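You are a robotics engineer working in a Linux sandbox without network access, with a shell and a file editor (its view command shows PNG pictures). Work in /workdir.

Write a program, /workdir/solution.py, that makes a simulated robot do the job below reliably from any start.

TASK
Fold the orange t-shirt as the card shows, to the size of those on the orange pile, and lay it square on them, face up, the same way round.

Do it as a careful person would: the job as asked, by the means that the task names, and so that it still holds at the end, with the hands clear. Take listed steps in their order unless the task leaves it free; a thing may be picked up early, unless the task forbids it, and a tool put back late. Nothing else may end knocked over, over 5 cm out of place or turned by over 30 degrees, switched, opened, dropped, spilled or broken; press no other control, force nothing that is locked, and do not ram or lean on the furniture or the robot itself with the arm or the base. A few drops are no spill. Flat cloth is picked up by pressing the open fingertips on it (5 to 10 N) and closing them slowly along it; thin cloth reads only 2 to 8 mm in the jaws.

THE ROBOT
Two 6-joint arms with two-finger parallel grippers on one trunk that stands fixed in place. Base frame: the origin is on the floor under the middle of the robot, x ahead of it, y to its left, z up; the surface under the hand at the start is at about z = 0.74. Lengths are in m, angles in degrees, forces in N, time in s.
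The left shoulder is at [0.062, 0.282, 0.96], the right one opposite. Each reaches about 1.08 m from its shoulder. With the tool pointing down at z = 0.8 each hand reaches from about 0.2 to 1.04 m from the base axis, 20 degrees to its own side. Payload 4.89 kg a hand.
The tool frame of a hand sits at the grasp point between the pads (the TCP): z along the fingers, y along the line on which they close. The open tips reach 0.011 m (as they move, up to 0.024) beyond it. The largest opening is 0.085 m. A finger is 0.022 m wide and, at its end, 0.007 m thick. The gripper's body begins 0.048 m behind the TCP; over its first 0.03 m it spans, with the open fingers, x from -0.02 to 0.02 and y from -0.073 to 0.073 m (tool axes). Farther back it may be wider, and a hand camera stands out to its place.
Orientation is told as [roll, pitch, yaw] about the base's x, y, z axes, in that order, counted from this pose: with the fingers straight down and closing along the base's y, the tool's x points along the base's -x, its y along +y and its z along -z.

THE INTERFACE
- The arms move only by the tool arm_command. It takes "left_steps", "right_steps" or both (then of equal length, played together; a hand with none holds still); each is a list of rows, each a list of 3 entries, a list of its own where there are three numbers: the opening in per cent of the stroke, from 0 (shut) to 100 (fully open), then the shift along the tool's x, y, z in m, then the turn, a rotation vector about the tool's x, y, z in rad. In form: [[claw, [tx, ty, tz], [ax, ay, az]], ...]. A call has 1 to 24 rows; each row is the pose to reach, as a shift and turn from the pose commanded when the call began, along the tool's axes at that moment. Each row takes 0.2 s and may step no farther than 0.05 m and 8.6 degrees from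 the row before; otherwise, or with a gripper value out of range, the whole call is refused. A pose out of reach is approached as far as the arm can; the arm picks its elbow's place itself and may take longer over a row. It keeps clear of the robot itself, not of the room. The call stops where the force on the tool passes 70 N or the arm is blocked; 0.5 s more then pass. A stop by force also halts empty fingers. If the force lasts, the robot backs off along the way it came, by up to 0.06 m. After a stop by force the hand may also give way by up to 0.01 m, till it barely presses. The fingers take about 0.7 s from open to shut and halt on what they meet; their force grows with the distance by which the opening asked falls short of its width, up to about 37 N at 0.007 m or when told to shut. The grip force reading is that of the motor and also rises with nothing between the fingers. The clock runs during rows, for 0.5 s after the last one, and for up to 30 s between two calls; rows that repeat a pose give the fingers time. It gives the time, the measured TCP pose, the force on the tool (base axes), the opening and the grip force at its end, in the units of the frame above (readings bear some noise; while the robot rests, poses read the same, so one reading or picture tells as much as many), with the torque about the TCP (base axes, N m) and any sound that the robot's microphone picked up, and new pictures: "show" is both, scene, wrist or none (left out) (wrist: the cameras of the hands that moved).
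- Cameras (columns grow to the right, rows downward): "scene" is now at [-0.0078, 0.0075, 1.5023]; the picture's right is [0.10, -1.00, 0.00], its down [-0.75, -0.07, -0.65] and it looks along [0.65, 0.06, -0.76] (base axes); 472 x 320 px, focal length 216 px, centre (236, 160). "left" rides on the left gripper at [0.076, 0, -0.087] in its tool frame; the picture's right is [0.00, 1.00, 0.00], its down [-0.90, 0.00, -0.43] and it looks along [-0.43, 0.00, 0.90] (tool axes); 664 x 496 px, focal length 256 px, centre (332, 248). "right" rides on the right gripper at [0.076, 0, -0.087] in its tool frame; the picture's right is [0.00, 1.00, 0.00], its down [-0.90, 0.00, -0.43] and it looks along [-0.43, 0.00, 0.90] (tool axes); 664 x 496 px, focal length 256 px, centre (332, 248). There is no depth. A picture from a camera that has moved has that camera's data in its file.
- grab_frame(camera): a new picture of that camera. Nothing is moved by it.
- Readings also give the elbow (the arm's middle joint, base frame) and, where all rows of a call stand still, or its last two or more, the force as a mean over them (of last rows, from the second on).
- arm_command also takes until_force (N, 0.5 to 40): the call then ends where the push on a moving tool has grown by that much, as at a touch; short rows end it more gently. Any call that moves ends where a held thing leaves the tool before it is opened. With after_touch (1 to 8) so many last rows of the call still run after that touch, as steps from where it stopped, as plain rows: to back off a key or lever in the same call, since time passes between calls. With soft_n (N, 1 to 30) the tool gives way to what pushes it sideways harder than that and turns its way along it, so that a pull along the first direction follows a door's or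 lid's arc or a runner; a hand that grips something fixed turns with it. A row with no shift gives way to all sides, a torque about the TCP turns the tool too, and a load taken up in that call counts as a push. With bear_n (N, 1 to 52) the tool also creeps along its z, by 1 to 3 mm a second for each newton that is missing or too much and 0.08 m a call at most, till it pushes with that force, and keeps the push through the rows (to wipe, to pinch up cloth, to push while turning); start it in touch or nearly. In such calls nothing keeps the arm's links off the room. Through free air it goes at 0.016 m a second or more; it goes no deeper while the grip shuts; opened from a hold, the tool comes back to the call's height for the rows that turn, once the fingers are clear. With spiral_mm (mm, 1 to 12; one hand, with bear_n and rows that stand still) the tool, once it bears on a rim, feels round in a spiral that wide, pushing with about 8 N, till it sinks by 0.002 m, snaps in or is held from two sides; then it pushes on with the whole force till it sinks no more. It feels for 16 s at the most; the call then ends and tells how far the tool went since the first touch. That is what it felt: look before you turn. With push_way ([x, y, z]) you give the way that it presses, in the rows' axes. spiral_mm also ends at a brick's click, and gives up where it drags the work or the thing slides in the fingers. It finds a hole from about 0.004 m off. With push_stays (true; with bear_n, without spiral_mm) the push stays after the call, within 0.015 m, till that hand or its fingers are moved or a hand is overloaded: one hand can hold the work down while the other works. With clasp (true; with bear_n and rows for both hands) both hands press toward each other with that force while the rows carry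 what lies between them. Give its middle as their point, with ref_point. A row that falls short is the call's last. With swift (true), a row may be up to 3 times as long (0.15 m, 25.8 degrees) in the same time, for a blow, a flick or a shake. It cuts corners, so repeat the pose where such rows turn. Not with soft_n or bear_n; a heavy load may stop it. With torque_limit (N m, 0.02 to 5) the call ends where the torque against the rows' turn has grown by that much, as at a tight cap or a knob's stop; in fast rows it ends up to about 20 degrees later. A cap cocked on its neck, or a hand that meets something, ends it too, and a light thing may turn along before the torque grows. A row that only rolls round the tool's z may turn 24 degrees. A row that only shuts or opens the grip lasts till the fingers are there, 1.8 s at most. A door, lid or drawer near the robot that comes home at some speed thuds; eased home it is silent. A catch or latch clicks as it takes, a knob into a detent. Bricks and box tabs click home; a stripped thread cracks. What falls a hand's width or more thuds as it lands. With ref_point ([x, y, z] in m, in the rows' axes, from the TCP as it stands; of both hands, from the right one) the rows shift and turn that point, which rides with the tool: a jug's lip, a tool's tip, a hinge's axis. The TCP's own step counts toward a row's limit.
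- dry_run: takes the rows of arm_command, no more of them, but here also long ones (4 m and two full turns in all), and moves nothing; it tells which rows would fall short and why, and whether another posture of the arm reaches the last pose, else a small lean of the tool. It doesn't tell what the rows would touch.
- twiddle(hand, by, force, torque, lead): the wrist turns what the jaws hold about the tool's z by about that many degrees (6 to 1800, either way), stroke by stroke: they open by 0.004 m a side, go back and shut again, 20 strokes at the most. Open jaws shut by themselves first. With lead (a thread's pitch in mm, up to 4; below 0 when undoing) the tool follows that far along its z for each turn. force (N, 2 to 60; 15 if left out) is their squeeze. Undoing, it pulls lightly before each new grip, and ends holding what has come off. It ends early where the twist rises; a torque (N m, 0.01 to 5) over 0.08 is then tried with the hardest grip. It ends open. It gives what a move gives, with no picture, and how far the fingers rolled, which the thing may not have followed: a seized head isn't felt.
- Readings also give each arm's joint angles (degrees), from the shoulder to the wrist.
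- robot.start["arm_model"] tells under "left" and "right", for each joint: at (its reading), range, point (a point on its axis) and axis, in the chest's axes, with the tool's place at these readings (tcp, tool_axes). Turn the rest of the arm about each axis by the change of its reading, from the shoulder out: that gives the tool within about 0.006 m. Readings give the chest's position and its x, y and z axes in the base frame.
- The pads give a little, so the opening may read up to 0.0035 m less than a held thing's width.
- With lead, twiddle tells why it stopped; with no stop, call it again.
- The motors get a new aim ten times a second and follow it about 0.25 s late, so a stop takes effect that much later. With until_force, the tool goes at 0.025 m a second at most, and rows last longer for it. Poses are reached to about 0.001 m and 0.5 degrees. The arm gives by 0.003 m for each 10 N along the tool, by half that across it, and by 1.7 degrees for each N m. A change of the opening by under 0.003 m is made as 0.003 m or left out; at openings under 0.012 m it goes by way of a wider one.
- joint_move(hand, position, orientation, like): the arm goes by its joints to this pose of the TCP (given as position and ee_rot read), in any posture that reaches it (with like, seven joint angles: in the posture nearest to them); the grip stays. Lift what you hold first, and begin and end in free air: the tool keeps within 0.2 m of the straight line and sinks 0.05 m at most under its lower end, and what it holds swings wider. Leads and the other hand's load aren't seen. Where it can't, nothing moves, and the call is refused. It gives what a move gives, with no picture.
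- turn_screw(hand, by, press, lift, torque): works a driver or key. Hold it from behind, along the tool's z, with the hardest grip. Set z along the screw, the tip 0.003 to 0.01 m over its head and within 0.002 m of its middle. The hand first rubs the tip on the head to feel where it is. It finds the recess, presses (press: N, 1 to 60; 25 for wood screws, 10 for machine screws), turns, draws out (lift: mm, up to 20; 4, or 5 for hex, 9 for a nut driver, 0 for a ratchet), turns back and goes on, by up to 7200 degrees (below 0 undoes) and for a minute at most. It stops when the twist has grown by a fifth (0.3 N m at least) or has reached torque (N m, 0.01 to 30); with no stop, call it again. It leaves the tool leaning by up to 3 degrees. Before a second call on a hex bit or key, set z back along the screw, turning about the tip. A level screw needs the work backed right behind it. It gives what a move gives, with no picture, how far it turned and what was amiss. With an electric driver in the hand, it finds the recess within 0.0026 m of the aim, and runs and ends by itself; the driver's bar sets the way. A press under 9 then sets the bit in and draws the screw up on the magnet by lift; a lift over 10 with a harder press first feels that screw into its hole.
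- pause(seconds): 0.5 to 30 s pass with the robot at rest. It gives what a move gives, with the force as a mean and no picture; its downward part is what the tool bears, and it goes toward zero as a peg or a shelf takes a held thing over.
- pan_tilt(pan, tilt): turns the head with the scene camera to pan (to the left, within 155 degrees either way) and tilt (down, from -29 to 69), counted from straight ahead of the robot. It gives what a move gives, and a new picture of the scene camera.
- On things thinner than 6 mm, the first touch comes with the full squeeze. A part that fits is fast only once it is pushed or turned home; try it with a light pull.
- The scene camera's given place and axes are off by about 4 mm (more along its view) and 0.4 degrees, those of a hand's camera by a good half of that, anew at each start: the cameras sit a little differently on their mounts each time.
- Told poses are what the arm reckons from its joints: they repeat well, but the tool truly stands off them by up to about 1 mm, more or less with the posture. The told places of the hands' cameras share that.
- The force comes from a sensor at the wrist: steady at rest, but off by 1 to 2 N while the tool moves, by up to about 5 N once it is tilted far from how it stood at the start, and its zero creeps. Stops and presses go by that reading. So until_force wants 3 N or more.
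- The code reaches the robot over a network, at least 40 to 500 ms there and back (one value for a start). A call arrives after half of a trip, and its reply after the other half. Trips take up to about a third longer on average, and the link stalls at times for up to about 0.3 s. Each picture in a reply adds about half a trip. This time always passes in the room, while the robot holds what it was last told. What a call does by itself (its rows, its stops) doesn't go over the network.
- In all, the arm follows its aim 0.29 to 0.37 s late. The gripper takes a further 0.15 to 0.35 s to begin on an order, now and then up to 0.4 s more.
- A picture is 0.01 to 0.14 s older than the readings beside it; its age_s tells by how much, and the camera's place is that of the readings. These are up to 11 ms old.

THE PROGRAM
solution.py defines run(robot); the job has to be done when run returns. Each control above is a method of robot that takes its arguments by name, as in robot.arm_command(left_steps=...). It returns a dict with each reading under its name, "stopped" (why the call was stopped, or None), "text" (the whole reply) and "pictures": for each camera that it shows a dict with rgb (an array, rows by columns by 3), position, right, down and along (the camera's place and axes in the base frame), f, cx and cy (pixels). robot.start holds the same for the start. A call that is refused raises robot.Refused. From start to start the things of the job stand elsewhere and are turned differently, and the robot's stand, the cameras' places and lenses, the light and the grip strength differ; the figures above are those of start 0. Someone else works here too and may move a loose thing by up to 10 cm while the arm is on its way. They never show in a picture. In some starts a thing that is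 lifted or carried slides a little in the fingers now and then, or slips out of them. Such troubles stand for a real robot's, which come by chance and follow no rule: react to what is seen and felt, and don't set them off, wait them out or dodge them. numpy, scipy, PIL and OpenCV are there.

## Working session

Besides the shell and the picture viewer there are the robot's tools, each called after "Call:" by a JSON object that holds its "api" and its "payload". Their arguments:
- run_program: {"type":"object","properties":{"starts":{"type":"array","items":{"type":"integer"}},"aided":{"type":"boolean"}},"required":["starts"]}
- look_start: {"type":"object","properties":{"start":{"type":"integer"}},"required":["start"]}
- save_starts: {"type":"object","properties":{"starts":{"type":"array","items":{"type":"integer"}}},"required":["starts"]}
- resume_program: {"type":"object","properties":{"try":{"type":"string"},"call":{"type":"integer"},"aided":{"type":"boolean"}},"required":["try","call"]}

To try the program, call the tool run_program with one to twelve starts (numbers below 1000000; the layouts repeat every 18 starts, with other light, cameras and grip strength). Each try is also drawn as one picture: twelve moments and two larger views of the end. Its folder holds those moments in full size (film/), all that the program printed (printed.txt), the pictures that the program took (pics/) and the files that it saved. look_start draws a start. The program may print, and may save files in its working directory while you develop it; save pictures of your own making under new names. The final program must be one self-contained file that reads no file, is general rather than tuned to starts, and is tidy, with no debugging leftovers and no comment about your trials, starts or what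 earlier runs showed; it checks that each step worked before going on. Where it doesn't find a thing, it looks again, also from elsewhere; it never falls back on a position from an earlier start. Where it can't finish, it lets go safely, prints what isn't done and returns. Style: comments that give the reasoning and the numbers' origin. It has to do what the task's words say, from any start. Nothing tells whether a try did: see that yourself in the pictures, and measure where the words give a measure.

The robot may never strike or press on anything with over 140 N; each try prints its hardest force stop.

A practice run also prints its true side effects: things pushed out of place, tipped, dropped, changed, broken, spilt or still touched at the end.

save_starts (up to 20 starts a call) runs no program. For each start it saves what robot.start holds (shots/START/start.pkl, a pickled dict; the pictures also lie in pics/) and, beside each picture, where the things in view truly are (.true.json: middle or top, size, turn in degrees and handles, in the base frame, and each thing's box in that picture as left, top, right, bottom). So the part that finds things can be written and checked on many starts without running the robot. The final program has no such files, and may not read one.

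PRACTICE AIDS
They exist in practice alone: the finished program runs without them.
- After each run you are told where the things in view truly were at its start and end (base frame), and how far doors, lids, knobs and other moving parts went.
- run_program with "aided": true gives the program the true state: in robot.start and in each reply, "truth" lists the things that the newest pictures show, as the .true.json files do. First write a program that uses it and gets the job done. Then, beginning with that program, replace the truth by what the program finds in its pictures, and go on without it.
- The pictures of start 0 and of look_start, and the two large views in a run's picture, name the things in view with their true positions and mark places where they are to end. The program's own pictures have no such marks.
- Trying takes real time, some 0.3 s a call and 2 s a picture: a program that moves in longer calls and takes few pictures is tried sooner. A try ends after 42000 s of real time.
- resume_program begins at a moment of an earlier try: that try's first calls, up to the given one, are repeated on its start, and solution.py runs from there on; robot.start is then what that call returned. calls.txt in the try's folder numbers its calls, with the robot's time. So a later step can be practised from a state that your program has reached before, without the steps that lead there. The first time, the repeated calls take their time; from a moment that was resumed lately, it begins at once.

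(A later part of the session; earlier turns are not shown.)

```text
  File "solution.py", line 318, in go
    raise Trouble("a hand was stopped on its way or could not reach")
<run_path>.Trouble: a hand was stopped on its way or could not reach

start 3: the program ran to its end; ended at 35 s after 15 calls; force stops 0; side effects: none; picture: runs/015_start3/film.png
truly, at the start (base frame, m): orange t-shirt middle [0.698, 0.018, 0.751], its own corners (two of the hem, then the upper outer ends) [[0.65, 0.178, 0.742], [0.495, -0.069, 0.742], [0.68, -0.209, 0.741], [0.748, 0.188, 0.741]], the middle of its top edge [0.874, -0.005, 0.742], 54% lying open; folded orange t-shirt middle [0.584, -0.383, 0.771], turned -92.0 degrees; folded orange t-shirt middle [0.593, -0.393, 0.75], turned -94.0 degrees; lantern stem middle [0.53, 0.516, 0.808], turned -90.0 degrees; teal lantern rib middle [0.732, 0.498, 0.81], turned -180.0 degrees; teal lantern rib middle [0.732, 0.536, 0.81], turned -180.0 degrees; folding card middle [0.852, -0.467, 0.842], turned -88.0 degrees; teal lantern rib middle [0.732, 0.574, 0.81], turned -180.0 degrees; stem holder middle [0.53, 0.574, 0.748], turned -90.0 degrees
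truly, at the end (base frame, m): orange t-shirt middle [0.656, 0.11, 0.745], its own corners (two of the hem, then the upper outer ends) [[0.8, 0.371, 0.742], [0.939, 0.044, 0.744], [0.674, -0.18, 0.744], [0.526, 0.282, 0.752]], the middle of its top edge [0.519, 0.036, 0.765], 84% lying open; folded orange t-shirt middle [0.584, -0.383, 0.771], turned -92.0 degrees; folding card middle [0.852, -0.467, 0.842], turned -88.0 degrees; folded orange t-shirt middle [0.593, -0.393, 0.75], turned -94.0 degrees
.0638, 0.7703] [0.2, 0.1, 31.1] F[0.2, -0.1, 0.2] w0.0356 g0 | r [0.8003, -0.1212, 0.7697] [0.3, 0.1, -47.8] F[-0.4, 0.0, -0.1] w0.0364 g0
#5 t7.7 real 52 n2 {'bear_n': 7} | l [0.8344, 0.0638, 0.766] [-0.1, 0.0, 31.0] F[0.7, -0.8, 6.7] w0.0028 g39 | r [0.801, -0.1211, 0.7652] [0.4, 0.1, -47.8] F[-1.6, 0.0, 7.8] w0.0028 g39
#6 t12.2 real 158 n19  | l [0.8609, 0.3013, 1.2304] [-32.8, -63.7, 56.8] F[2.8, -2.7, -3.1] w0.0028 g39 | r [0.9623, 0.0433, 1.23] [32.2, -63.6, -13.8] F[1.7, 4.0, -4.3] w0.0028 g39
#7 t17.0 real 252 n20  | l [0.4594, 0.1472, 0.7895] [-19.7, -51.5, 45.4] F[3.1, -3.6, -2.8] w0.0028 g39 | r [0.5586, -0.1144, 0.7904] [19.6, -51.7, -3.1] F[2.3, 3.9, -3.7] w0.0028 g39
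#8 t18.5 real 275 n1  | l [0.4583, 0.1472, 0.7876] [-19.7, -51.5, 45.9] F[1.7, -0.1, -2.5] w0.0340 g0 | r [0.5591, -0.1153, 0.7889] [19.5, -51.2, -3.5] F[2.7, 0.5, -3.3] w0.0340 g0
#9 t20.0 real 285 n4  | l [0.4626, 0.1492, 0.8921] [-8.2, -28.9, 38.0] F[1.5, 0.2, -1.7] w0.0340 g0 | r [0.5639, -0.1138, 0.8933] [8.3, -28.8, 4.0] F[2.0, 0.2, -2.5] w0.0340 g0
#10 t23.0 real 289 n11  | l [0.6595, 0.1294, 1.2081] [0.1, -2.8, -0.1] F[0.2, 0.1, -0.2] w0.0852 g0 | r [0.6601, -0.3986, 1.1009] [-0.1, 0.2, 0.3] F[0.5, 0.2, 0.8] w0.0852 g0
   truth {'centre': [0.664, 0.088, 0.746], 'corners': [[0.825, 0.337, 0.742], [0.471, 0.184, 0.768], [0.59, -0.116, 0.759], [0.956, 0.006, 0.744]], 'top_z': 0.787, 'own_corners': [[0.825, 0.337, 0.742], [0.956, 0.006, 0.744], [0.687, -0.106, 0.747], [0.571, 0.222, 0.753]], 'lies_open': 0.78, 'neck': [0.548, 0.059, 0.746]}
(0.1, 'press', 3, 25) aim [0.468 0.   ] fit [0.456 0.   ] 20.930948428973455 [0.0018 0.0356]
#12 t27.0 real 303 n15  | l [0.544, 0.2, 0.772] [0.0, -0.2, -59.0] F[-0.1, 0.3, 1.2] w0.0216 g0 | r [0.655, -0.0894, 0.7724] [0.3, 0.1, 100.9] F[-0.2, -0.4, 0.7] w0.0208 g0
#13 t30.5 real 366 n14 {'bear_n': 3} | l [0.5013, 0.2695, 0.7697] [0.0, -0.3, -58.9] F[0.1, -0.6, 0.3] w0.0216 g0 | r [0.6697, -0.1691, 0.7657] [0.2, 0.0, 100.9] F[-0.5, 2.1, 2.7] w0.0208 g0
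#14 t34.5 real 391 n16  | l [0.6616, 0.1265, 1.2081] [0.5, -2.6, -0.1] F[0.3, 0.5, -0.3] w0.0852 g0 | r [0.6603, -0.399, 1.1012] [-0.3, 0.1, 0.0] F[-0.2, -0.1, -0.1] w0.0852 g0
   truth {'centre': [0.656, 0.11, 0.745], 'corners': [[0.8, 0.371, 0.742], [0.485, 0.262, 0.754], [0.674, -0.18, 0.744], [0.939, 0.044, 0.744]], 'top_z': 0.777, 'own_corners': [[0.8, 0.371, 0.742], [0.939, 0.044, 0.744], [0.674, -0.18, 0.744], [0.526, 0.282, 0.752]], 'lies_open': 0.84, 'neck': [0.519, 0.036, 0.765]}

start 4: the program ran to its end; ended at 40 s after 15 calls; force stops 0; side effects: none; picture: runs/015_start4/film.png
truly, at the start (base frame, m): orange t-shirt middle [0.691, -0.023, 0.751], its own corners (two of the hem, then the upper outer ends) [[0.613, 0.125, 0.742], [0.509, -0.147, 0.742], [0.718, -0.249, 0.741], [0.707, 0.154, 0.741]], the middle of its top edge [0.868, -0.011, 0.742], 54% lying open; teal lantern rib middle [0.732, 0.498, 0.81], turned -180.0 degrees; teal lantern rib middle [0.732, 0.536, 0.81], turned -180.0 degrees; folded orange t-shirt middle [0.623, -0.459, 0.771], turned -78.0 degrees; teal lantern rib middle [0.732, 0.574, 0.81], turned -180.0 degrees; folded orange t-shirt middle [0.637, -0.458, 0.75], turned -81.0 degrees; folding card middle [0.895, -0.405, 0.842], turned -91.0 degrees; teal lantern rib middle [0.732, 0.612, 0.81], turned -180.0 degrees; lantern stem middle [0.53, 0.516, 0.808], turned -90.0 degrees; rib rack middle [0.735, 0.574, 0.75], turned -90.0 degrees; teal lantern rib middle [0.732, 0.65, 0.81], turned -180.0 degrees; stem holder middle [0.53, 0.574, 0.748], turned -90.0 degrees
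truly, at the end (base frame, m): orange t-shirt middle [0.646, -0.194, 0.755], its own corners (two of the hem, then the upper outer ends) [[0.646, 0.058, 0.742], [0.834, -0.063, 0.743], [0.658, -0.351, 0.752], [0.674, -0.295, 0.769]], the middle of its top edge [0.612, -0.274, 0.759], 42% lying open; folded orange t-shirt middle [0.623, -0.459, 0.771], turned -78.0 degrees; folded orange t-shirt middle [0.637, -0.458, 0.75], turned -81.0 degrees; folding card middle [0.895, -0.405, 0.842], turned -91.0 degrees
 -0.1, 43.4] F[0.4, -0.8, 0.1] w0.0356 g0 | r [0.8077, -0.1483, 0.7695] [-0.1, -0.1, -37.8] F[0.2, 0.6, 0.1] w0.0356 g0
#5 t11.9 real 139 n2 {'bear_n': 7} | l [0.8033, 0.0561, 0.7659] [-0.1, 0.2, 43.4] F[-1.3, 0.0, 7.6] w0.0040 g8 | r [0.8082, -0.1487, 0.7658] [0.3, -0.2, -37.8] F[-0.8, 0.1, 6.9] w0.0036 g22
#6 t16.5 real 230 n19  | l [0.8516, 0.3088, 1.2266] [-32.9, -63.6, 56.4] F[0.9, -4.0, -1.9] w0.0040 g8 | r [0.9609, 0.0339, 1.2235] [32.7, -63.5, -14.5] F[-1.8, 2.3, -0.7] w0.0033 g21
#7 t21.2 real 315 n20  | l [0.4544, 0.1578, 0.7901] [-19.9, -51.9, 45.6] F[1.8, -3.7, -1.3] w0.0040 g9 | r [0.5613, -0.1197, 0.7897] [19.8, -51.5, -3.6] F[-1.5, 3.7, -0.1] w0.0036 g22
#8 t22.7 real 332 n1  | l [0.4549, 0.1581, 0.7878] [-19.3, -51.4, 45.1] F[-0.1, -0.5, -1.4] w0.0340 g0 | r [0.561, -0.1219, 0.7885] [19.7, -51.0, -3.5] F[-0.4, 0.1, -0.5] w0.0343 g0
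#9 t24.4 real 341 n4  | l [0.4585, 0.1592, 0.892] [-8.3, -29.3, 38.1] F[0.2, -0.3, -1.7] w0.0340 g0 | r [0.566, -0.1202, 0.8927] [8.5, -28.6, 3.9] F[-0.1, 0.1, -0.7] w0.0343 g0
#10 t27.3 real 345 n11  | l [0.6589, 0.1294, 1.2091] [0.1, -2.9, -0.2] F[-0.2, -0.2, -0.7] w0.0851 g0 | r [0.661, -0.3998, 1.0992] [0.1, 0.3, -0.1] F[0.1, 0.4, -0.1] w0.0851 g0
   truth {'centre': [0.656, 0.087, 0.746], 'corners': [[0.82, 0.331, 0.742], [0.466, 0.19, 0.772], [0.579, -0.11, 0.754], [0.941, 0.008, 0.757]], 'top_z': 0.786, 'own_corners': [[0.82, 0.331, 0.742], [0.937, 0.009, 0.746], [0.662, -0.113, 0.748], [0.559, 0.232, 0.757]], 'lies_open': 0.77, 'neck': [0.555, 0.07, 0.746]}
(0.11, 'sweep', 0.004, 45) aim [0.462 0.   ] fit [0.4418 0.0027] 19.71213147389748 [0.0018 0.0405]
#12 t31.5 real 357 n16  | l [0.5535, 0.1497, 0.7671] [0.3, 0.1, -60.2] F[0.2, 0.2, 0.1] w0.0380 g0 | r [0.6213, -0.0395, 0.7675] [0.5, -0.1, 99.5] F[0.2, 0.1, 0.2] w0.0389 g0
#13 t36.4 real 425 n14  | l [0.484, 0.2855, 0.7698] [-0.1, -1.8, -59.1] F[11.4, -31.4, 0.3] w0.0393 g2 | r [0.6514, -0.1869, 0.7676] [0.7, -1.8, 98.7] F[-10.7, 30.8, 1.2] w0.0380 g3
#14 t40.3 real 462 n16  | l [0.6584, 0.1294, 1.2083] [0.4, -3.0, -0.3] F[-0.2, 0.2, -0.4] w0.0851 g0 | r [0.6609, -0.3999, 1.0996] [-0.1, 0.5, -0.1] F[-0.3, 0.2, -0.2] w0.0851 g0
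   truth {'centre': [0.646, -0.194, 0.755], 'corners': [[0.579, 0.063, 0.746], [0.548, -0.293, 0.753], [0.694, -0.344, 0.751], [0.834, -0.063, 0.743]], 'top_z': 0.807, 'own_corners': [[0.646, 0.058, 0.742], [0.834, -0.063, 0.743], [0.658, -0.351, 0.752], [0.674, -0.295, 0.769]], 'lies_open': 0.42, 'neck': [0.612, -0.274, 0.759]}

start 5: the program ran to its end; ended at 41 s after 15 calls; force stops 0; side effects: none; picture: runs/015_start5/film.png
truly, at the start (base frame, m): orange t-shirt middle [0.666, 0.007, 0.751], its own corners (two of the hem, then the upper outer ends) [[0.588, 0.155, 0.742], [0.483, -0.116, 0.742], [0.691, -0.219, 0.741], [0.682, 0.184, 0.741]], the middle of its top edge [0.842, 0.018, 0.742], 54% lying open; teal lantern rib middle [0.732, 0.498, 0.81], turned -180.0 degrees; teal lantern rib middle [0.732, 0.536, 0.81], turned -180.0 degrees; folded orange t-shirt middle [0.589, -0.372, 0.771], turned -91.0 degrees; folded orange t-shirt middle [0.598, -0.381, 0.75], turned -94.0 degrees; teal lantern rib middle [0.732, 0.574, 0.81], turned -180.0 degrees; lantern stem middle [0.53, 0.516, 0.808], turned -90.0 degrees; teal lantern rib middle [0.732, 0.612, 0.81], turned -180.0 degrees; rib rack middle [0.735, 0.574, 0.75], turned -90.0 degrees; teal lantern rib middle [0.732, 0.65, 0.81], turned -180.0 degrees; stem holder middle [0.53, 0.574, 0.748], turned -90.0 degrees; folding card middle [0.856, -0.459, 0.842], turned -86.0 degrees
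truly, at the end (base frame, m): orange t-shirt middle [0.658, 0.086, 0.746], its own corners (two of the hem, then the upper outer ends) [[0.826, 0.336, 0.742], [0.935, 0.007, 0.741], [0.665, -0.183, 0.741], [0.472, 0.291, 0.742]], the middle of its top edge [0.561, 0.056, 0.746], 84% lying open; folded orange t-shirt middle [0.589, -0.372, 0.771], turned -91.0 degrees; folded orange t-shirt middle [0.598, -0.381, 0.75], turned -94.0 degrees; folding card middle [0.856, -0.459, 0.842], turned -86.0 degrees
7697] [-0.2, 0.0, 43.0] F[-0.3, 0.2, 0.4] w0.0355 g0 | r [0.7833, -0.1209, 0.7686] [-0.1, -0.2, -38.8] F[-0.4, 0.2, 0.1] w0.0359 g0
#5 t10.5 real 75 n2 {'bear_n': 7} | l [0.7817, 0.0872, 0.7663] [-0.1, 0.1, 42.9] F[0.5, -0.9, 6.7] w0.0031 g25 | r [0.7836, -0.1212, 0.7658] [0.3, -0.1, -38.8] F[0.7, 0.9, 7.2] w0.0035 g15
#6 t15.4 real 172 n19  | l [0.8513, 0.3089, 1.2259] [-32.1, -63.6, 56.2] F[1.1, -2.0, 0.2] w0.0031 g24 | r [0.961, 0.0337, 1.2245] [32.1, -63.4, -14.0] F[-1.4, 3.7, -3.1] w0.0035 g15
#7 t20.4 real 265 n20  | l [0.453, 0.1564, 0.7876] [-19.6, -51.7, 45.6] F[1.9, -1.6, 0.9] w0.0031 g25 | r [0.5612, -0.1196, 0.7902] [19.2, -51.2, -3.1] F[-0.8, 3.9, -1.4] w0.0035 g15
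#8 t22.2 real 295 n1  | l [0.4535, 0.1563, 0.7874] [-19.4, -51.6, 45.5] F[0.8, 0.7, 1.0] w0.0339 g0 | r [0.561, -0.121, 0.7888] [19.1, -51.2, -3.1] F[0.3, 1.1, -1.9] w0.0343 g0
#9 t24.1 real 311 n4  | l [0.458, 0.1576, 0.8912] [-8.5, -28.9, 38.3] F[0.3, 0.7, 0.1] w0.0339 g0 | r [0.5657, -0.1192, 0.8936] [8.6, -28.6, 3.8] F[-0.3, 0.9, -1.3] w0.0343 g0
#10 t27.3 real 314 n11  | l [0.6584, 0.1285, 1.2077] [0.3, -3.2, 0.3] F[-0.6, 0.2, -0.4] w0.0850 g0 | r [0.6599, -0.399, 1.1001] [0.0, 0.4, -0.2] F[-0.1, 0.4, -0.3] w0.0850 g0
   truth {'centre': [0.659, 0.088, 0.746], 'corners': [[0.826, 0.337, 0.742], [0.464, 0.191, 0.758], [0.593, -0.126, 0.751], [0.945, 0.015, 0.744]], 'top_z': 0.786, 'own_corners': [[0.826, 0.337, 0.742], [0.937, 0.007, 0.741], [0.674, -0.103, 0.741], [0.542, 0.236, 0.759]], 'lies_open': 0.78, 'neck': [0.55, 0.059, 0.746]}
(0.11, 'press', 3, 25) aim [0.462 0.   ] fit [0.4466 0.0108] 19.7397532558771 [0.0016 0.0363]
#12 t32.0 real 324 n15  | l [0.539, 0.2086, 0.7722] [0.1, 0.0, -60.1] F[0.3, -0.3, 1.1] w0.0211 g0 | r [0.6445, -0.0821, 0.7728] [0.3, 0.0, 99.5] F[0.2, -0.2, 0.6] w0.0215 g0
#13 t35.8 real 392 n14 {'bear_n': 3} | l [0.4981, 0.2786, 0.7663] [0.2, -0.2, -60.0] F[1.0, -1.6, 4.3] w0.0211 g0 | r [0.657, -0.1625, 0.7663] [0.2, -0.1, 99.5] F[-0.2, 1.6, 3.2] w0.0215 g0
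#14 t40.0 real 414 n16  | l [0.6611, 0.127, 1.2083] [0.4, -2.7, 0.0] F[-0.3, 0.4, -0.2] w0.0850 g0 | r [0.6602, -0.3989, 1.1004] [-0.2, 0.0, 0.0] F[-0.3, -0.2, -0.3] w0.0846 g0
   truth {'centre': [0.658, 0.086, 0.746], 'corners': [[0.826, 0.336, 0.742], [0.458, 0.272, 0.744], [0.63, -0.176, 0.747], [0.943, 0.015, 0.744]], 'top_z': 0.779, 'own_corners': [[0.826, 0.336, 0.742], [0.935, 0.007, 0.741], [0.665, -0.183, 0.741], [0.472, 0.291, 0.742]], 'lies_open': 0.84, 'neck': [0.561, 0.056, 0.746]}

start 6: the program crashed; ended at 37 s after 13 calls; force stops 0; side effects: camp tee is still touched; picture: runs/015_start6/film.png
truly, at the start (base frame, m): orange t-shirt middle [0.657, 0.009, 0.751], its own corners (two of the hem, then the upper outer ends) [[0.533, 0.12, 0.742], [0.53, -0.171, 0.742], [0.761, -0.194, 0.741], [0.611, 0.18, 0.741]], the middle of its top edge [0.819, 0.081, 0.742], 54% lying open; folded orange t-shirt middle [0.587, -0.451, 0.771], turned -93.0 degrees; folded orange t-shirt middle [0.596, -0.462, 0.75], turned -96.0 degrees; lantern stem middle [0.53, 0.516, 0.808], turned -90.0 degrees; folding card middle [0.848, -0.395, 0.842], turned -89.0 degrees; teal lantern rib middle [0.732, 0.498, 0.81], turned -180.0 degrees; teal lantern rib middle [0.732, 0.536, 0.81], turned -180.0 degrees; stem holder middle [0.53, 0.574, 0.748], turned -90.0 degrees
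truly, at the end (base frame, m): orange t-shirt middle [0.655, 0.011, 0.748], its own corners (two of the hem, then the upper outer ends) [[0.809, 0.21, 0.751], [0.924, -0.058, 0.744], [0.673, -0.202, 0.741], [0.507, 0.27, 0.742]], the middle of its top edge [0.584, 0.013, 0.768], 71% lying open; lantern stem middle [0.53, 0.516, 0.808], turned -90.0 degrees; folding card middle [0.848, -0.395, 0.842], turned -89.0 degrees; folded orange t-shirt middle [0.587, -0.451, 0.771], turned -93.0 degrees; folded orange t-shirt middle [0.596, -0.462, 0.75], turned -96.0 degrees; stem holder middle [0.53, 0.574, 0.748], turned -90.0 degrees; teal lantern rib middle [0.732, 0.498, 0.81], turned -180.0 degrees; teal lantern rib middle [0.732, 0.536, 0.81], turned -180.0 degrees; rib rack middle [0.735, 0.574, 0.75], turned -90.0 degrees; teal lantern rib middle [0.732, 0.574, 0.81], turned -180.0 degrees; teal lantern rib middle [0.732, 0.612, 0.81], turned -180.0 degrees
33 n2 {'bear_n': 7} | l [0.7517, 0.1191, 0.7662] [-0.3, 0.1, 61.9] F[0.1, 0.1, 7.2] w0.0029 g40 | r [0.8167, -0.0489, 0.7674] [0.2, -0.1, -15.0] F[0.5, -1.0, 6.9] w0.0044 g11
#6 t17.0 real 231 n17  | l [0.8623, 0.2914, 1.2356] [-31.6, -63.5, 55.7] F[2.4, -2.5, -2.2] w0.0029 g40 | r [0.9565, 0.0483, 1.2332] [32.0, -63.4, -14.1] F[-2.0, 3.8, 2.2] w0.0040 g11
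#7 t22.1 real 343 n21  | l [0.4528, 0.1364, 0.7897] [-19.5, -51.6, 45.4] F[2.9, -3.4, -1.0] w0.0029 g39 | r [0.548, -0.1085, 0.7883] [19.9, -51.2, -3.9] F[-0.9, 3.5, 2.1] w0.0040 g11
#8 t23.8 real 366 n1  | l [0.4538, 0.1368, 0.7898] [-18.8, -51.3, 44.9] F[1.8, -0.7, -0.7] w0.0335 g0 | r [0.5483, -0.109, 0.7884] [19.5, -51.2, -3.5] F[0.1, 1.0, 2.1] w0.0341 g0
#9 t25.5 real 383 n4  | l [0.4579, 0.1384, 0.8938] [-8.0, -28.9, 37.9] F[0.2, -0.7, -0.4] w0.0335 g0 | r [0.5526, -0.1068, 0.8924] [8.4, -28.6, 3.7] F[0.3, 0.3, 1.0] w0.0341 g0
#10 t28.5 real 388 n11  | l [0.6608, 0.1283, 1.2095] [0.1, -2.8, 0.1] F[0.1, -0.4, -0.4] w0.0852 g0 | r [0.6598, -0.3998, 1.0988] [-0.2, 0.3, -0.3] F[0.1, -0.4, 0.0] w0.0852 g0
   truth {'centre': [0.664, 0.065, 0.747], 'corners': [[0.829, 0.316, 0.749], [0.477, 0.128, 0.769], [0.584, -0.138, 0.755], [0.941, -0.011, 0.742]], 'top_z': 0.788, 'own_corners': [[0.832, 0.306, 0.744], [0.941, -0.011, 0.742], [0.69, -0.111, 0.747], [0.581, 0.184, 0.754]], 'lies_open': 0.75, 'neck': [0.556, 0.007, 0.754]}
(0.09, 'sweep', 0.004, 45) aim [0.464 0.   ] fit [ 0.4531 -0.012 ] 21.099583997331454 [0.0047 0.0309]
#12 t33.0 real 402 n16  | l [0.5612, 0.1368, 0.7691] [0.0, 0.1, -58.7] F[0.3, -0.4, 2.1] w0.0387 g1 | r [0.6332, -0.0488, 0.7668] [0.1, 0.2, 101.0] F[0.0, -0.2, 0.9] w0.0384 g0
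#13 t36.6 real 461 n14  | l [0.4911, 0.265, 0.7721] [-0.5, -3.1, -56.3] F[21.7, -53.1, -0.3] w0.0396 g5 | r [0.664, -0.1878, 0.7674] [0.9, -2.9, 99.7] F[-19.6, 52.8, 4.9] w0.0400 g3
Traceback (most recent call last):
  File "solution.py", line 471, in run
    arms.go({h:[P(h,0.155,0.18,val),P(h,0.135,0.26,val)] for h in HANDS},step=0.012)
    ~~~~~~~^^^^^^^^^^^^^^^^^^^^^^^^^^^^^^^^^^^^^^^^^^^^^^^^^^^^^^^^^^^^^^^^^^^^^^^^^
  File "solution.py", line 318, in go
    raise Trouble("a hand was stopped on its way or could not reach")
<run_path>.Trouble: a hand was stopped on its way or could not reach

start 7: the program ran to its end; ended at 41 s after 15 calls; force stops 0; side effects: none; picture: runs/015_start7/film.png
truly, at the start (base frame, m): orange t-shirt middle [0.634, -0.062, 0.751], its own corners (two of the hem, then the upper outer ends) [[0.531, 0.069, 0.742], [0.478, -0.218, 0.742], [0.702, -0.28, 0.741], [0.618, 0.115, 0.741]], the middle of its top edge [0.806, -0.018, 0.742], 54% lying open; folded orange t-shirt middle [0.628, -0.55, 0.771], turned -90.0 degrees; folded orange t-shirt middle [0.637, -0.558, 0.75], turned -93.0 degrees; lantern stem middle [0.53, 0.416, 0.808], turned -90.0 degrees; teal lantern rib middle [0.732, 0.398, 0.81], turned -180.0 degrees
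truly, at the end (base frame, m): orange t-shirt middle [0.637, 0.031, 0.744], its own corners (two of the hem, then the upper outer ends) [[0.813, 0.282, 0.742], [0.93, -0.052, 0.743], [0.618, -0.259, 0.741], [0.43, 0.225, 0.756]], the middle of its top edge [0.481, -0.036, 0.767], 93% lying open; folded orange t-shirt middle [0.628, -0.55, 0.771], turned -90.0 degrees; folding card middle [0.875, -0.481, 0.842], turned -89.0 degrees; folded orange t-shirt middle [0.637, -0.558, 0.75], turned -93.0 degrees
4, 0.7698] [0.3, -0.1, 52.7] F[0.3, 0.3, -0.9] w0.0360 g0 | r [0.7772, -0.1543, 0.7691] [-0.1, 0.0, -26.4] F[0.3, 0.1, 0.4] w0.0360 g0
#5 t13.2 real 159 n2 {'bear_n': 7} | l [0.7396, 0.0366, 0.7666] [-0.1, 0.0, 52.6] F[0.9, 0.2, 7.4] w0.0040 g8 | r [0.7778, -0.1541, 0.7663] [0.1, 0.0, -26.4] F[1.2, -0.5, 6.1] w0.0045 g4
#6 t17.7 real 295 n18  | l [0.8564, 0.2426, 1.2298] [-32.4, -63.6, 56.2] F[0.8, -4.7, 0.6] w0.0040 g8 | r [0.9563, -0.0191, 1.2285] [32.3, -63.6, -14.1] F[2.1, 1.0, -1.7] w0.0032 g41
#7 t22.6 real 396 n20  | l [0.4513, 0.0877, 0.7886] [-19.6, -51.3, 45.6] F[0.7, -5.2, -0.1] w0.0040 g7 | r [0.5542, -0.1742, 0.7882] [19.5, -51.4, -3.6] F[1.9, 1.9, -0.7] w0.0032 g40
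#8 t25.1 real 426 n1  | l [0.4524, 0.0875, 0.7875] [-19.5, -51.2, 45.6] F[0.2, -2.5, 0.2] w0.0340 g0 | r [0.5539, -0.1751, 0.7883] [19.5, -51.4, -3.5] F[2.7, -0.9, -1.1] w0.0345 g0
#9 t26.8 real 436 n4  | l [0.4566, 0.0884, 0.8921] [-8.3, -28.8, 37.9] F[-0.1, -1.5, -0.9] w0.0340 g0 | r [0.5582, -0.1734, 0.8924] [8.5, -29.0, 3.7] F[1.5, -0.3, -0.9] w0.0345 g0
#10 t29.9 real 439 n11  | l [0.6601, 0.129, 1.2074] [0.1, -2.8, 0.2] F[0.0, 0.2, -1.1] w0.0853 g0 | r [0.6603, -0.4002, 1.0986] [0.1, 0.2, 0.1] F[0.5, 0.0, 0.2] w0.0853 g0
   truth {'centre': [0.663, 0.006, 0.746], 'corners': [[0.819, 0.266, 0.742], [0.48, 0.092, 0.773], [0.587, -0.203, 0.757], [0.951, -0.064, 0.742]], 'top_z': 0.784, 'own_corners': [[0.819, 0.266, 0.742], [0.951, -0.064, 0.742], [0.691, -0.189, 0.741], [0.561, 0.141, 0.762]], 'lies_open': 0.78, 'neck': [0.555, -0.062, 0.75]}
(0.1, 'blade', 0.004, 0) aim [ 0.462 -0.059] fit [ 0.4526 -0.0699] 21.621599988745345 [0.0015 0.0359]
#12 t33.6 real 452 n12  | l [0.559, 0.0792, 0.7672] [0.2, 0.1, 21.6] F[0.0, 0.5, 0.3] w0.0000 g33 | r [0.633, -0.1058, 0.7672] [0.1, 0.1, 21.8] F[0.3, -0.3, 0.5] w0.0000 g33
#13 t37.3 real 496 n14  | l [0.4808, 0.2208, 0.7673] [0.1, 0.2, 21.6] F[0.7, -0.3, -0.1] w0.0000 g33 | r [0.6736, -0.2623, 0.7675] [0.2, 0.0, 21.8] F[0.9, 0.2, 0.2] w0.0000 g33
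#14 t40.8 real 506 n13  | l [0.6599, 0.1283, 1.2078] [0.0, -2.8, -0.1] F[0.1, -0.1, -0.7] w0.0853 g0 | r [0.6604, -0.4002, 1.099] [0.1, 0.2, 0.2] F[0.2, -0.1, -0.2] w0.0853 g0
   truth {'centre': [0.637, 0.031, 0.744], 'corners': [[0.813, 0.282, 0.742], [0.43, 0.236, 0.749], [0.618, -0.259, 0.741], [0.93, -0.052, 0.743]], 'top_z': 0.771, 'own_corners': [[0.813, 0.282, 0.742], [0.93, -0.052, 0.743], [0.618, -0.259, 0.741], [0.43, 0.225, 0.756]], 'lies_open': 0.93, 'neck': [0.481, -0.036, 0.767]}

start 8: the program ran to its end; ended at 38 s after 15 calls; force stops 0; side effects: none; picture: runs/015_start8/film.png
truly, at the start (base frame, m): orange t-shirt middle [0.682, 0.01, 0.751], its own corners (two of the hem, then the upper outer ends) [[0.602, 0.157, 0.742], [0.502, -0.117, 0.742], [0.712, -0.215, 0.741], [0.696, 0.187, 0.741]], the middle of its top edge [0.859, 0.025, 0.742], 54% lying open; folded orange t-shirt middle [0.589, -0.38, 0.771], turned -92.0 degrees; folding card middle [0.847, -0.446, 0.842], turned -90.0 degrees; folded orange t-shirt middle [0.598, -0.389, 0.75], turned -94.0 degrees; lantern stem middle [0.53, 0.516, 0.808], turned -90.0 degrees; teal lantern rib middle [0.732, 0.498, 0.81], turned -180.0 degrees
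truly, at the end (base frame, m): orange t-shirt middle [0.652, 0.023, 0.744], its own corners (two of the hem, then the upper outer ends) [[0.808, 0.283, 0.742], [0.949, -0.047, 0.745], [0.639, -0.197, 0.741], [0.544, 0.187, 0.75]], the middle of its top edge [0.452, -0.044, 0.742], 91% lying open; folded orange t-shirt middle [0.589, -0.38, 0.771], turned -92.0 degrees; folding card middle [0.847, -0.446, 0.842], turned -90.0 degrees; folded orange t-shirt middle [0.598, -0.389, 0.75], turned -94.0 degrees
0.7699] [0.0, 0.2, 43.4] F[0.6, -0.4, 0.4] w0.0356 g0 | r [0.809, -0.1121, 0.7693] [-0.2, -0.1, -36.0] F[0.5, 0.4, -0.6] w0.0359 g0
#5 t11.7 real 122 n2 {'bear_n': 7} | l [0.8019, 0.085, 0.7661] [-0.4, 0.0, 43.3] F[-1.2, 0.4, 6.5] w0.0036 g8 | r [0.8094, -0.1118, 0.7663] [0.3, 0.0, -35.9] F[1.1, -0.6, 7.2] w0.0031 g36
#6 t16.0 real 208 n18  | l [0.8579, 0.3005, 1.2304] [-31.7, -63.3, 55.5] F[0.3, -2.4, -0.8] w0.0036 g8 | r [0.9578, 0.0414, 1.2286] [32.2, -63.4, -14.3] F[-0.8, 2.9, -0.7] w0.0031 g36
#7 t20.7 real 291 n20  | l [0.452, 0.148, 0.7894] [-18.9, -51.5, 45.0] F[0.7, -3.0, -0.5] w0.0036 g8 | r [0.5531, -0.1149, 0.7895] [19.5, -51.3, -3.3] F[-1.6, 3.5, -0.7] w0.0031 g36
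#8 t22.3 real 317 n1  | l [0.4531, 0.1478, 0.7891] [-18.8, -51.4, 45.0] F[-0.2, -0.7, 0.0] w0.0335 g0 | r [0.5541, -0.1148, 0.7894] [19.5, -51.3, -3.3] F[-0.5, 0.9, -0.8] w0.0343 g0
#9 t23.8 real 329 n4  | l [0.4572, 0.1492, 0.8937] [-7.8, -28.9, 37.6] F[0.1, -0.8, -0.4] w0.0335 g0 | r [0.5583, -0.1132, 0.8935] [8.3, -28.7, 3.9] F[-0.9, 0.4, -0.5] w0.0343 g0
#10 t26.7 real 333 n11  | l [0.6622, 0.1288, 1.2084] [0.3, -2.5, -0.1] F[0.2, -0.6, 0.2] w0.0853 g0 | r [0.66, -0.3987, 1.1006] [-0.2, 0.4, -0.1] F[0.0, 0.5, 0.0] w0.0853 g0
   truth {'centre': [0.656, 0.079, 0.746], 'corners': [[0.821, 0.332, 0.742], [0.463, 0.182, 0.767], [0.58, -0.15, 0.755], [0.946, -0.006, 0.745]], 'top_z': 0.791, 'own_corners': [[0.821, 0.332, 0.742], [0.946, -0.006, 0.745], [0.63, -0.137, 0.741], [0.56, 0.218, 0.762]], 'lies_open': 0.82, 'neck': [0.548, 0.058, 0.75]}
(0.1, 'press', 2, 25) aim [0.462 0.   ] fit [0.4484 0.0051] 19.41113360841195 [0.0016 0.0275]
#12 t30.6 real 343 n15  | l [0.5423, 0.2036, 0.7743] [-0.2, 0.3, -60.8] F[1.1, -0.1, 2.0] w0.0216 g0 | r [0.6457, -0.0891, 0.773] [0.2, 0.2, 99.4] F[0.0, 0.2, 0.4] w0.0213 g0
#13 t34.0 real 401 n14 {'bear_n': 2} | l [0.5022, 0.2742, 0.7704] [-0.2, 0.2, -60.8] F[0.1, -0.7, 0.7] w0.0216 g0 | r [0.6581, -0.1698, 0.7673] [0.3, 0.2, 99.4] F[0.8, 1.3, 1.9] w0.0213 g1
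#14 t37.9 real 415 n16  | l [0.6602, 0.129, 1.2094] [0.3, -2.9, 0.1] F[-0.4, -0.1, 0.1] w0.0853 g0 | r [0.6585, -0.4, 1.0994] [0.1, 0.1, 0.0] F[-0.1, -0.8, 0.5] w0.0848 g0
   truth {'centre': [0.652, 0.023, 0.744], 'corners': [[0.808, 0.283, 0.742], [0.426, 0.087, 0.756], [0.565, -0.208, 0.748], [0.949, -0.047, 0.745]], 'top_z': 0.767, 'own_corners': [[0.808, 0.283, 0.742], [0.949, -0.047, 0.745], [0.639, -0.197, 0.741], [0.544, 0.187, 0.75]], 'lies_open': 0.91, 'neck': [0.452, -0.044, 0.742]}

start 9: the program crashed; ended at 36 s after 13 calls; force stops 0; side effects: camp tee is still touched; picture: runs/015_start9/film.png
truly, at the start (base frame, m): orange t-shirt middle [0.682, 0.113, 0.751], its own corners (two of the hem, then the upper outer ends) [[0.553, 0.219, 0.742], [0.563, -0.072, 0.742], [0.795, -0.085, 0.741], [0.628, 0.282, 0.741]], the middle of its top edge [0.84, 0.193, 0.742], 54% lying open; teal lantern rib middle [0.732, 0.598, 0.81], turned -180.0 degrees; folded orange t-shirt middle [0.596, -0.308, 0.771], turned -91.0 degrees; lantern stem middle [0.53, 0.616, 0.808], turned -90.0 degrees; teal lantern rib middle [0.732, 0.636, 0.81], turned -180.0 degrees; folded orange t-shirt middle [0.605, -0.318, 0.75], turned -94.0 degrees; folding card middle [0.863, -0.253, 0.842], turned -86.0 degrees; teal lantern rib middle [0.732, 0.674, 0.81], turned -180.0 degrees; teal lantern rib middle [0.732, 0.712, 0.81], turned -180.0 degrees; rib rack middle [0.735, 0.674, 0.75], turned -90.0 degrees; stem holder middle [0.53, 0.674, 0.748], turned -90.0 degrees; teal lantern rib middle [0.732, 0.75, 0.81], turned -180.0 degrees
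truly, at the end (base frame, m): orange t-shirt middle [0.616, 0.092, 0.748], its own corners (two of the hem, then the upper outer ends) [[0.778, 0.307, 0.764], [0.88, -0.006, 0.75], [0.611, -0.191, 0.741], [0.483, 0.311, 0.741]], the middle of its top edge [0.567, 0.064, 0.78], 70% lying open; folded orange t-shirt middle [0.596, -0.308, 0.771], turned -91.0 degrees; folded orange t-shirt middle [0.605, -0.318, 0.75], turned -94.0 degrees; folding card middle [0.863, -0.253, 0.842], turned -86.0 degrees; lantern stem middle [0.53, 0.616, 0.808], turned -90.0 degrees; stem holder middle [0.53, 0.674, 0.748], turned -90.0 degrees; teal lantern rib middle [0.732, 0.598, 0.81], turned -180.0 degrees; teal lantern rib middle [0.732, 0.636, 0.81], turned -180.0 degrees; rib rack middle [0.735, 0.674, 0.75], turned -90.0 degrees; teal lantern rib middle [0.732, 0.674, 0.81], turned -180.0 degrees
138 n2 {'bear_n': 7} | l [0.7539, 0.2326, 0.7662] [-0.1, 0.3, 66.4] F[-1.2, -0.4, 6.9] w0.0048 g6 | r [0.8352, 0.0476, 0.766] [0.3, -0.1, -15.6] F[1.3, -0.3, 8.0] w0.0032 g32
#6 t17.1 real 227 n17  | l [0.8512, 0.3228, 1.2256] [-32.2, -64.0, 56.2] F[-0.6, -2.9, 0.2] w0.0044 g4 | r [0.9605, 0.0481, 1.225] [31.8, -63.5, -13.7] F[-0.8, 3.5, -0.8] w0.0032 g32
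#7 t21.9 real 324 n20  | l [0.4542, 0.1722, 0.7881] [-19.4, -51.8, 45.0] F[0.4, -3.2, -0.3] w0.0044 g5 | r [0.5614, -0.1068, 0.7919] [19.4, -51.5, -3.2] F[-0.4, 3.9, 0.1] w0.0032 g32
#8 t23.5 real 344 n1  | l [0.4538, 0.1727, 0.7865] [-19.4, -51.8, 45.5] F[-1.7, -1.1, 0.1] w0.0344 g0 | r [0.5622, -0.1071, 0.7889] [19.3, -51.0, -3.1] F[0.3, 0.6, 0.0] w0.0344 g0
#9 t25.0 real 352 n4  | l [0.4589, 0.1732, 0.8911] [-8.3, -29.2, 38.0] F[-1.0, -0.5, -0.1] w0.0344 g0 | r [0.5674, -0.1056, 0.8929] [8.4, -28.8, 4.2] F[1.1, 0.1, -0.1] w0.0344 g0
#10 t28.1 real 356 n11  | l [0.6589, 0.1278, 1.2066] [0.2, -3.1, -0.1] F[-0.4, 0.2, -0.5] w0.0852 g0 | r [0.662, -0.3994, 1.1005] [-0.1, 0.0, 0.2] F[0.1, 0.4, 0.1] w0.0852 g0
   truth {'centre': [0.657, 0.094, 0.746], 'corners': [[0.835, 0.332, 0.749], [0.461, 0.216, 0.761], [0.58, -0.102, 0.756], [0.945, 0.005, 0.742]], 'top_z': 0.784, 'own_corners': [[0.837, 0.323, 0.742], [0.945, 0.005, 0.742], [0.663, -0.109, 0.748], [0.542, 0.266, 0.742]], 'lies_open': 0.79, 'neck': [0.557, 0.074, 0.746]}
(0.11, 'sweep', 0.006, 45) aim [0.462  0.0151] fit [0.4365 0.0234] 17.976552976091728 [0.0022 0.0418]
#12 t32.3 real 368 n16  | l [0.5522, 0.1667, 0.7672] [0.4, 0.4, -61.9] F[-0.6, -0.2, -0.1] w0.0380 g0 | r [0.6147, -0.0251, 0.7689] [0.3, 0.3, 98.0] F[-0.3, 0.5, 0.0] w0.0388 g0
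#13 t35.9 real 421 n14  | l [0.4874, 0.3023, 0.7707] [0.1, -2.0, -60.5] F[11.8, -38.1, -0.2] w0.0392 g3 | r [0.6407, -0.1698, 0.7701] [0.8, -2.0, 96.9] F[-12.2, 39.0, 0.4] w0.0400 g4
Traceback (most recent call last):
  File "solution.py", line 471, in run
    arms.go({h:[P(h,0.155,0.18,val),P(h,0.135,0.26,val)] for h in HANDS},step=0.012)
    ~~~~~~~^^^^^^^^^^^^^^^^^^^^^^^^^^^^^^^^^^^^^^^^^^^^^^^^^^^^^^^^^^^^^^^^^^^^^^^^^
  File "solution.py", line 318, in go
    raise Trouble("a hand was stopped on its way or could not reach")
<run_path>.Trouble: a hand was stopped on its way or could not reach

start 10: the program ran to its end; ended at 43 s after 15 calls; force stops 0; side effects: none; picture: runs/015_start10/film.png
truly, at the start (base frame, m): orange t-shirt middle [0.637, -0.089, 0.751], its own corners (two of the hem, then the upper outer ends) [[0.542, 0.049, 0.742], [0.47, -0.234, 0.742], [0.69, -0.31, 0.741], [0.632, 0.089, 0.741]], the middle of its top edge [0.811, -0.056, 0.742], 54% lying open; folded orange t-shirt middle [0.579, -0.465, 0.771], turned -90.0 degrees; folded orange t-shirt middle [0.589, -0.473, 0.75], turned -93.0 degrees; lantern stem middle [0.53, 0.466, 0.808], turned -90.0 degrees; teal lantern rib middle [0.732, 0.448, 0.81], turned -180.0 degrees; teal lantern rib middle [0.732, 0.486, 0.81], turned -180.0 degrees; folding card middle [0.875, -0.462, 0.842], turned -89.0 degrees
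truly, at the end (base frame, m): orange t-shirt middle [0.633, -0.084, 0.75], its own corners (two of the hem, then the upper outer ends) [[0.648, 0.212, 0.76], [0.855, -0.063, 0.75], [0.666, -0.318, 0.75], [0.62, -0.159, 0.777]], the middle of its top edge [0.602, -0.203, 0.77], 53% lying open; folded orange t-shirt middle [0.579, -0.465, 0.771], turned -90.0 degrees; folded orange t-shirt middle [0.589, -0.473, 0.75], turned -93.0 degrees; folding card middle [0.875, -0.462, 0.842], turned -89.0 degrees
2] [-0.1, 0.2, 47.4] F[0.5, 0.5, 0.0] w0.0357 g0 | r [0.7831, -0.1849, 0.7692] [0.1, 0.1, -27.5] F[0.5, 0.2, -0.1] w0.0357 g0
#5 t12.9 real 162 n2 {'bear_n': 7} | l [0.7622, -0.0196, 0.7668] [-0.1, 0.0, 47.3] F[-1.6, 0.6, 7.6] w0.0046 g4 | r [0.783, -0.1845, 0.7657] [0.2, -0.1, -27.5] F[-0.4, -0.4, 7.9] w0.0027 g31
#6 t17.8 real 321 n19  | l [0.861, 0.2683, 1.2391] [-32.3, -63.7, 56.4] F[0.1, -0.6, -2.5] w0.0030 g31 | r [0.9516, 0.0392, 1.2388] [32.4, -63.3, -14.6] F[-0.3, 1.8, 0.1] w0.0027 g31
#7 t23.0 real 435 n21  | l [0.4497, 0.1094, 0.7884] [-19.4, -51.4, 45.3] F[0.2, -0.7, -1.6] w0.0030 g31 | r [0.5393, -0.1188, 0.7889] [19.7, -51.1, -3.6] F[-0.5, 1.3, 0.7] w0.0027 g31
#8 t24.7 real 466 n1  | l [0.4499, 0.1095, 0.7885] [-19.3, -51.3, 45.3] F[-0.7, 1.0, -1.6] w0.0338 g0 | r [0.5394, -0.1188, 0.7889] [19.6, -51.0, -3.6] F[0.0, -0.2, 0.8] w0.0338 g0
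#9 t26.4 real 480 n4  | l [0.4534, 0.1118, 0.8921] [-8.6, -28.9, 38.4] F[-1.1, 0.7, -0.9] w0.0338 g0 | r [0.5439, -0.1174, 0.8939] [8.4, -28.9, 3.8] F[0.1, 0.0, -0.2] w0.0338 g0
#10 t29.6 real 484 n11  | l [0.659, 0.13, 1.2081] [-0.1, -2.7, 0.3] F[-0.4, 0.1, -0.2] w0.0847 g0 | r [0.6601, -0.4, 1.0996] [-0.1, 0.2, -0.1] F[0.8, 0.7, -0.2] w0.0851 g0
   truth {'centre': [0.655, 0.069, 0.745], 'corners': [[0.806, 0.316, 0.753], [0.43, 0.098, 0.755], [0.532, -0.121, 0.759], [0.947, 0.004, 0.742]], 'top_z': 0.773, 'own_corners': [[0.806, 0.316, 0.742], [0.947, 0.004, 0.742], [0.666, -0.066, 0.764], [0.573, 0.191, 0.761]], 'lies_open': 0.83, 'neck': [0.452, -0.011, 0.742]}
(0.08, 'sweep', 0.004, 45) aim [ 0.462 -0.017] fit [ 0.4518 -0.0274] 23.89852809405588 [0.0034 0.0117]
#12 t34.2 real 494 n16  | l [0.5516, 0.1263, 0.7679] [-0.3, 0.1, -56.0] F[0.0, -0.1, 2.3] w0.0380 g0 | r [0.6337, -0.0563, 0.7683] [0.3, 0.1, 104.0] F[0.1, 0.1, 2.6] w0.0384 g0
#13 t38.0 real 539 n14  | l [0.4707, 0.2595, 0.7692] [0.0, -1.2, -55.2] F[8.9, -18.6, 1.7] w0.0384 g2 | r [0.6765, -0.205, 0.7667] [0.7, -1.1, 103.3] F[-8.1, 19.9, 1.4] w0.0388 g2
#14 t42.2 real 567 n16  | l [0.6585, 0.1295, 1.208] [0.3, -3.0, 0.3] F[-0.5, -0.5, -0.3] w0.0851 g0 | r [0.6596, -0.3997, 1.0994] [-0.1, 0.0, -0.1] F[0.0, 0.2, -0.1] w0.0851 g0
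   truth {'centre': [0.633, -0.084, 0.75], 'corners': [[0.658, 0.214, 0.757], [0.518, -0.158, 0.759], [0.68, -0.316, 0.742], [0.855, -0.063, 0.75]], 'top_z': 0.799, 'own_corners': [[0.648, 0.212, 0.76], [0.855, -0.063, 0.75], [0.666, -0.318, 0.75], [0.62, -0.159, 0.777]], 'lies_open': 0.53, 'neck': [0.602, -0.203, 0.77]}

start 11: the program crashed; ended at 33 s after 13 calls; force stops 0; side effects: camp tee is still touched; picture: runs/015_start11/film.png
truly, at the start (base frame, m): orange t-shirt middle [0.686, 0.032, 0.751], its own corners (two of the hem, then the upper outer ends) [[0.609, 0.18, 0.742], [0.503, -0.091, 0.742], [0.711, -0.194, 0.741], [0.703, 0.209, 0.741]], the middle of its top edge [0.862, 0.043, 0.742], 54% lying open; folded orange t-shirt middle [0.628, -0.371, 0.771], turned -87.0 degrees; folded orange t-shirt middle [0.639, -0.377, 0.75], turned -89.0 degrees; folding card middle [0.887, -0.436, 0.842], turned -89.0 degrees; teal lantern rib middle [0.732, 0.498, 0.81], turned -180.0 degrees; lantern stem middle [0.53, 0.516, 0.808], turned -90.0 degrees; teal lantern rib middle [0.732, 0.536, 0.81], turned -180.0 degrees
truly, at the end (base frame, m): orange t-shirt middle [0.644, 0.02, 0.747], its own corners (two of the hem, then the upper outer ends) [[0.794, 0.212, 0.756], [0.913, -0.049, 0.743], [0.649, -0.246, 0.741], [0.464, 0.263, 0.743]], the middle of its top edge [0.532, 0.004, 0.772], 73% lying open; folded orange t-shirt middle [0.628, -0.371, 0.771], turned -87.0 degrees; folded orange t-shirt middle [0.639, -0.377, 0.75], turned -89.0 degrees; lantern stem middle [0.53, 0.516, 0.808], turned -90.0 degrees; stem holder middle [0.53, 0.574, 0.748], turned -90.0 degrees; folding card middle [0.887, -0.436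, 0.842], turned -89.0 degrees; teal lantern rib middle [0.732, 0.498, 0.81], turned -180.0 degrees; teal lantern rib middle [0.732, 0.536, 0.81], turned -180.0 degrees; rib rack middle [0.735, 0.574, 0.75], turned -90.0 degrees; teal lantern rib middle [0.732, 0.574, 0.81], turned -180.0 degrees; teal lantern rib middle [0.732, 0.612, 0.81], turned -180.0 degrees
1 real 70 n2 {'bear_n': 7} | l [0.8081, 0.106, 0.7663] [0.1, 0.1, 41.7] F[-1.5, 0.8, 8.6] w0.0034 g20 | r [0.8086, -0.0871, 0.7663] [0.2, 0.1, -37.1] F[0.8, -0.4, 6.4] w0.0034 g24
#6 t13.4 real 194 n18  | l [0.8531, 0.3028, 1.2302] [-33.1, -63.6, 57.0] F[3.1, -3.1, -0.9] w0.0034 g20 | r [0.9555, 0.0426, 1.2304] [31.8, -63.9, -13.3] F[0.7, 3.4, 0.4] w0.0030 g24
#7 t18.2 real 289 n20  | l [0.4533, 0.1468, 0.7877] [-20.0, -51.8, 45.8] F[3.0, -3.7, -0.6] w0.0034 g20 | r [0.5533, -0.1145, 0.7891] [19.3, -51.6, -2.7] F[0.8, 3.6, 0.6] w0.0030 g24
#8 t19.6 real 314 n1  | l [0.4524, 0.1467, 0.7866] [-19.9, -51.8, 45.7] F[1.8, -0.5, -0.6] w0.0346 g0 | r [0.5535, -0.1159, 0.7876] [19.3, -51.6, -3.1] F[1.6, 0.2, 0.4] w0.0346 g0
#9 t21.1 real 331 n4  | l [0.4559, 0.1489, 0.8909] [-8.9, -28.9, 38.6] F[0.9, -1.0, -0.4] w0.0346 g0 | r [0.5581, -0.1142, 0.8918] [8.4, -28.8, 4.1] F[0.6, 0.0, -0.3] w0.0346 g0
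#10 t24.1 real 339 n11  | l [0.6576, 0.1302, 1.2071] [-0.1, -3.0, 0.0] F[0.5, -0.4, -0.4] w0.0851 g0 | r [0.6601, -0.3997, 1.0988] [-0.3, 0.1, 0.1] F[0.3, 0.4, 0.1] w0.0847 g0
   truth {'centre': [0.662, 0.07, 0.746], 'corners': [[0.824, 0.324, 0.75], [0.486, 0.153, 0.766], [0.55, -0.134, 0.769], [0.949, 0.006, 0.753]], 'top_z': 0.783, 'own_corners': [[0.828, 0.314, 0.746], [0.947, 0.008, 0.742], [0.69, -0.111, 0.746], [0.569, 0.198, 0.763]], 'lies_open': 0.8, 'neck': [0.541, -0.011, 0.761]}
(0.1, 'sweep', 0.004, 20) aim [0.462 0.   ] fit [ 0.4522 -0.0069] 21.187083239522384 [0.002  0.0327]
#12 t28.5 real 354 n16  | l [0.5596, 0.1422, 0.7675] [0.1, -0.2, -58.7] F[0.0, -0.2, 3.7] w0.0167 g0 | r [0.6324, -0.0446, 0.7669] [0.0, 0.1, 101.2] F[0.1, 0.3, 1.3] w0.0167 g0
#13 t32.7 real 436 n14  | l [0.4896, 0.2692, 0.769] [-0.4, -3.7, -57.4] F[21.8, -51.3, 1.9] w0.0186 g4 | r [0.6634, -0.1835, 0.7675] [0.8, -2.9, 101.4] F[-20.3, 52.3, 5.0] w0.0182 g0
Traceback (most recent call last):
  File "solution.py", line 471, in run
    arms.go({h:[P(h,0.155,0.18,val),P(h,0.135,0.26,val)] for h in HANDS},step=0.012)
    ~~~~~~~^^^^^^^^^^^^^^^^^^^^^^^^^^^^^^^^^^^^^^^^^^^^^^^^^^^^^^^^^^^^^^^^^^^^^^^^^
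  File "solution.py", line 318, in go
    raise Trouble("a hand was stopped on its way or could not reach")
<run_path>.Trouble: a hand was stopped on its way or could not reach
```

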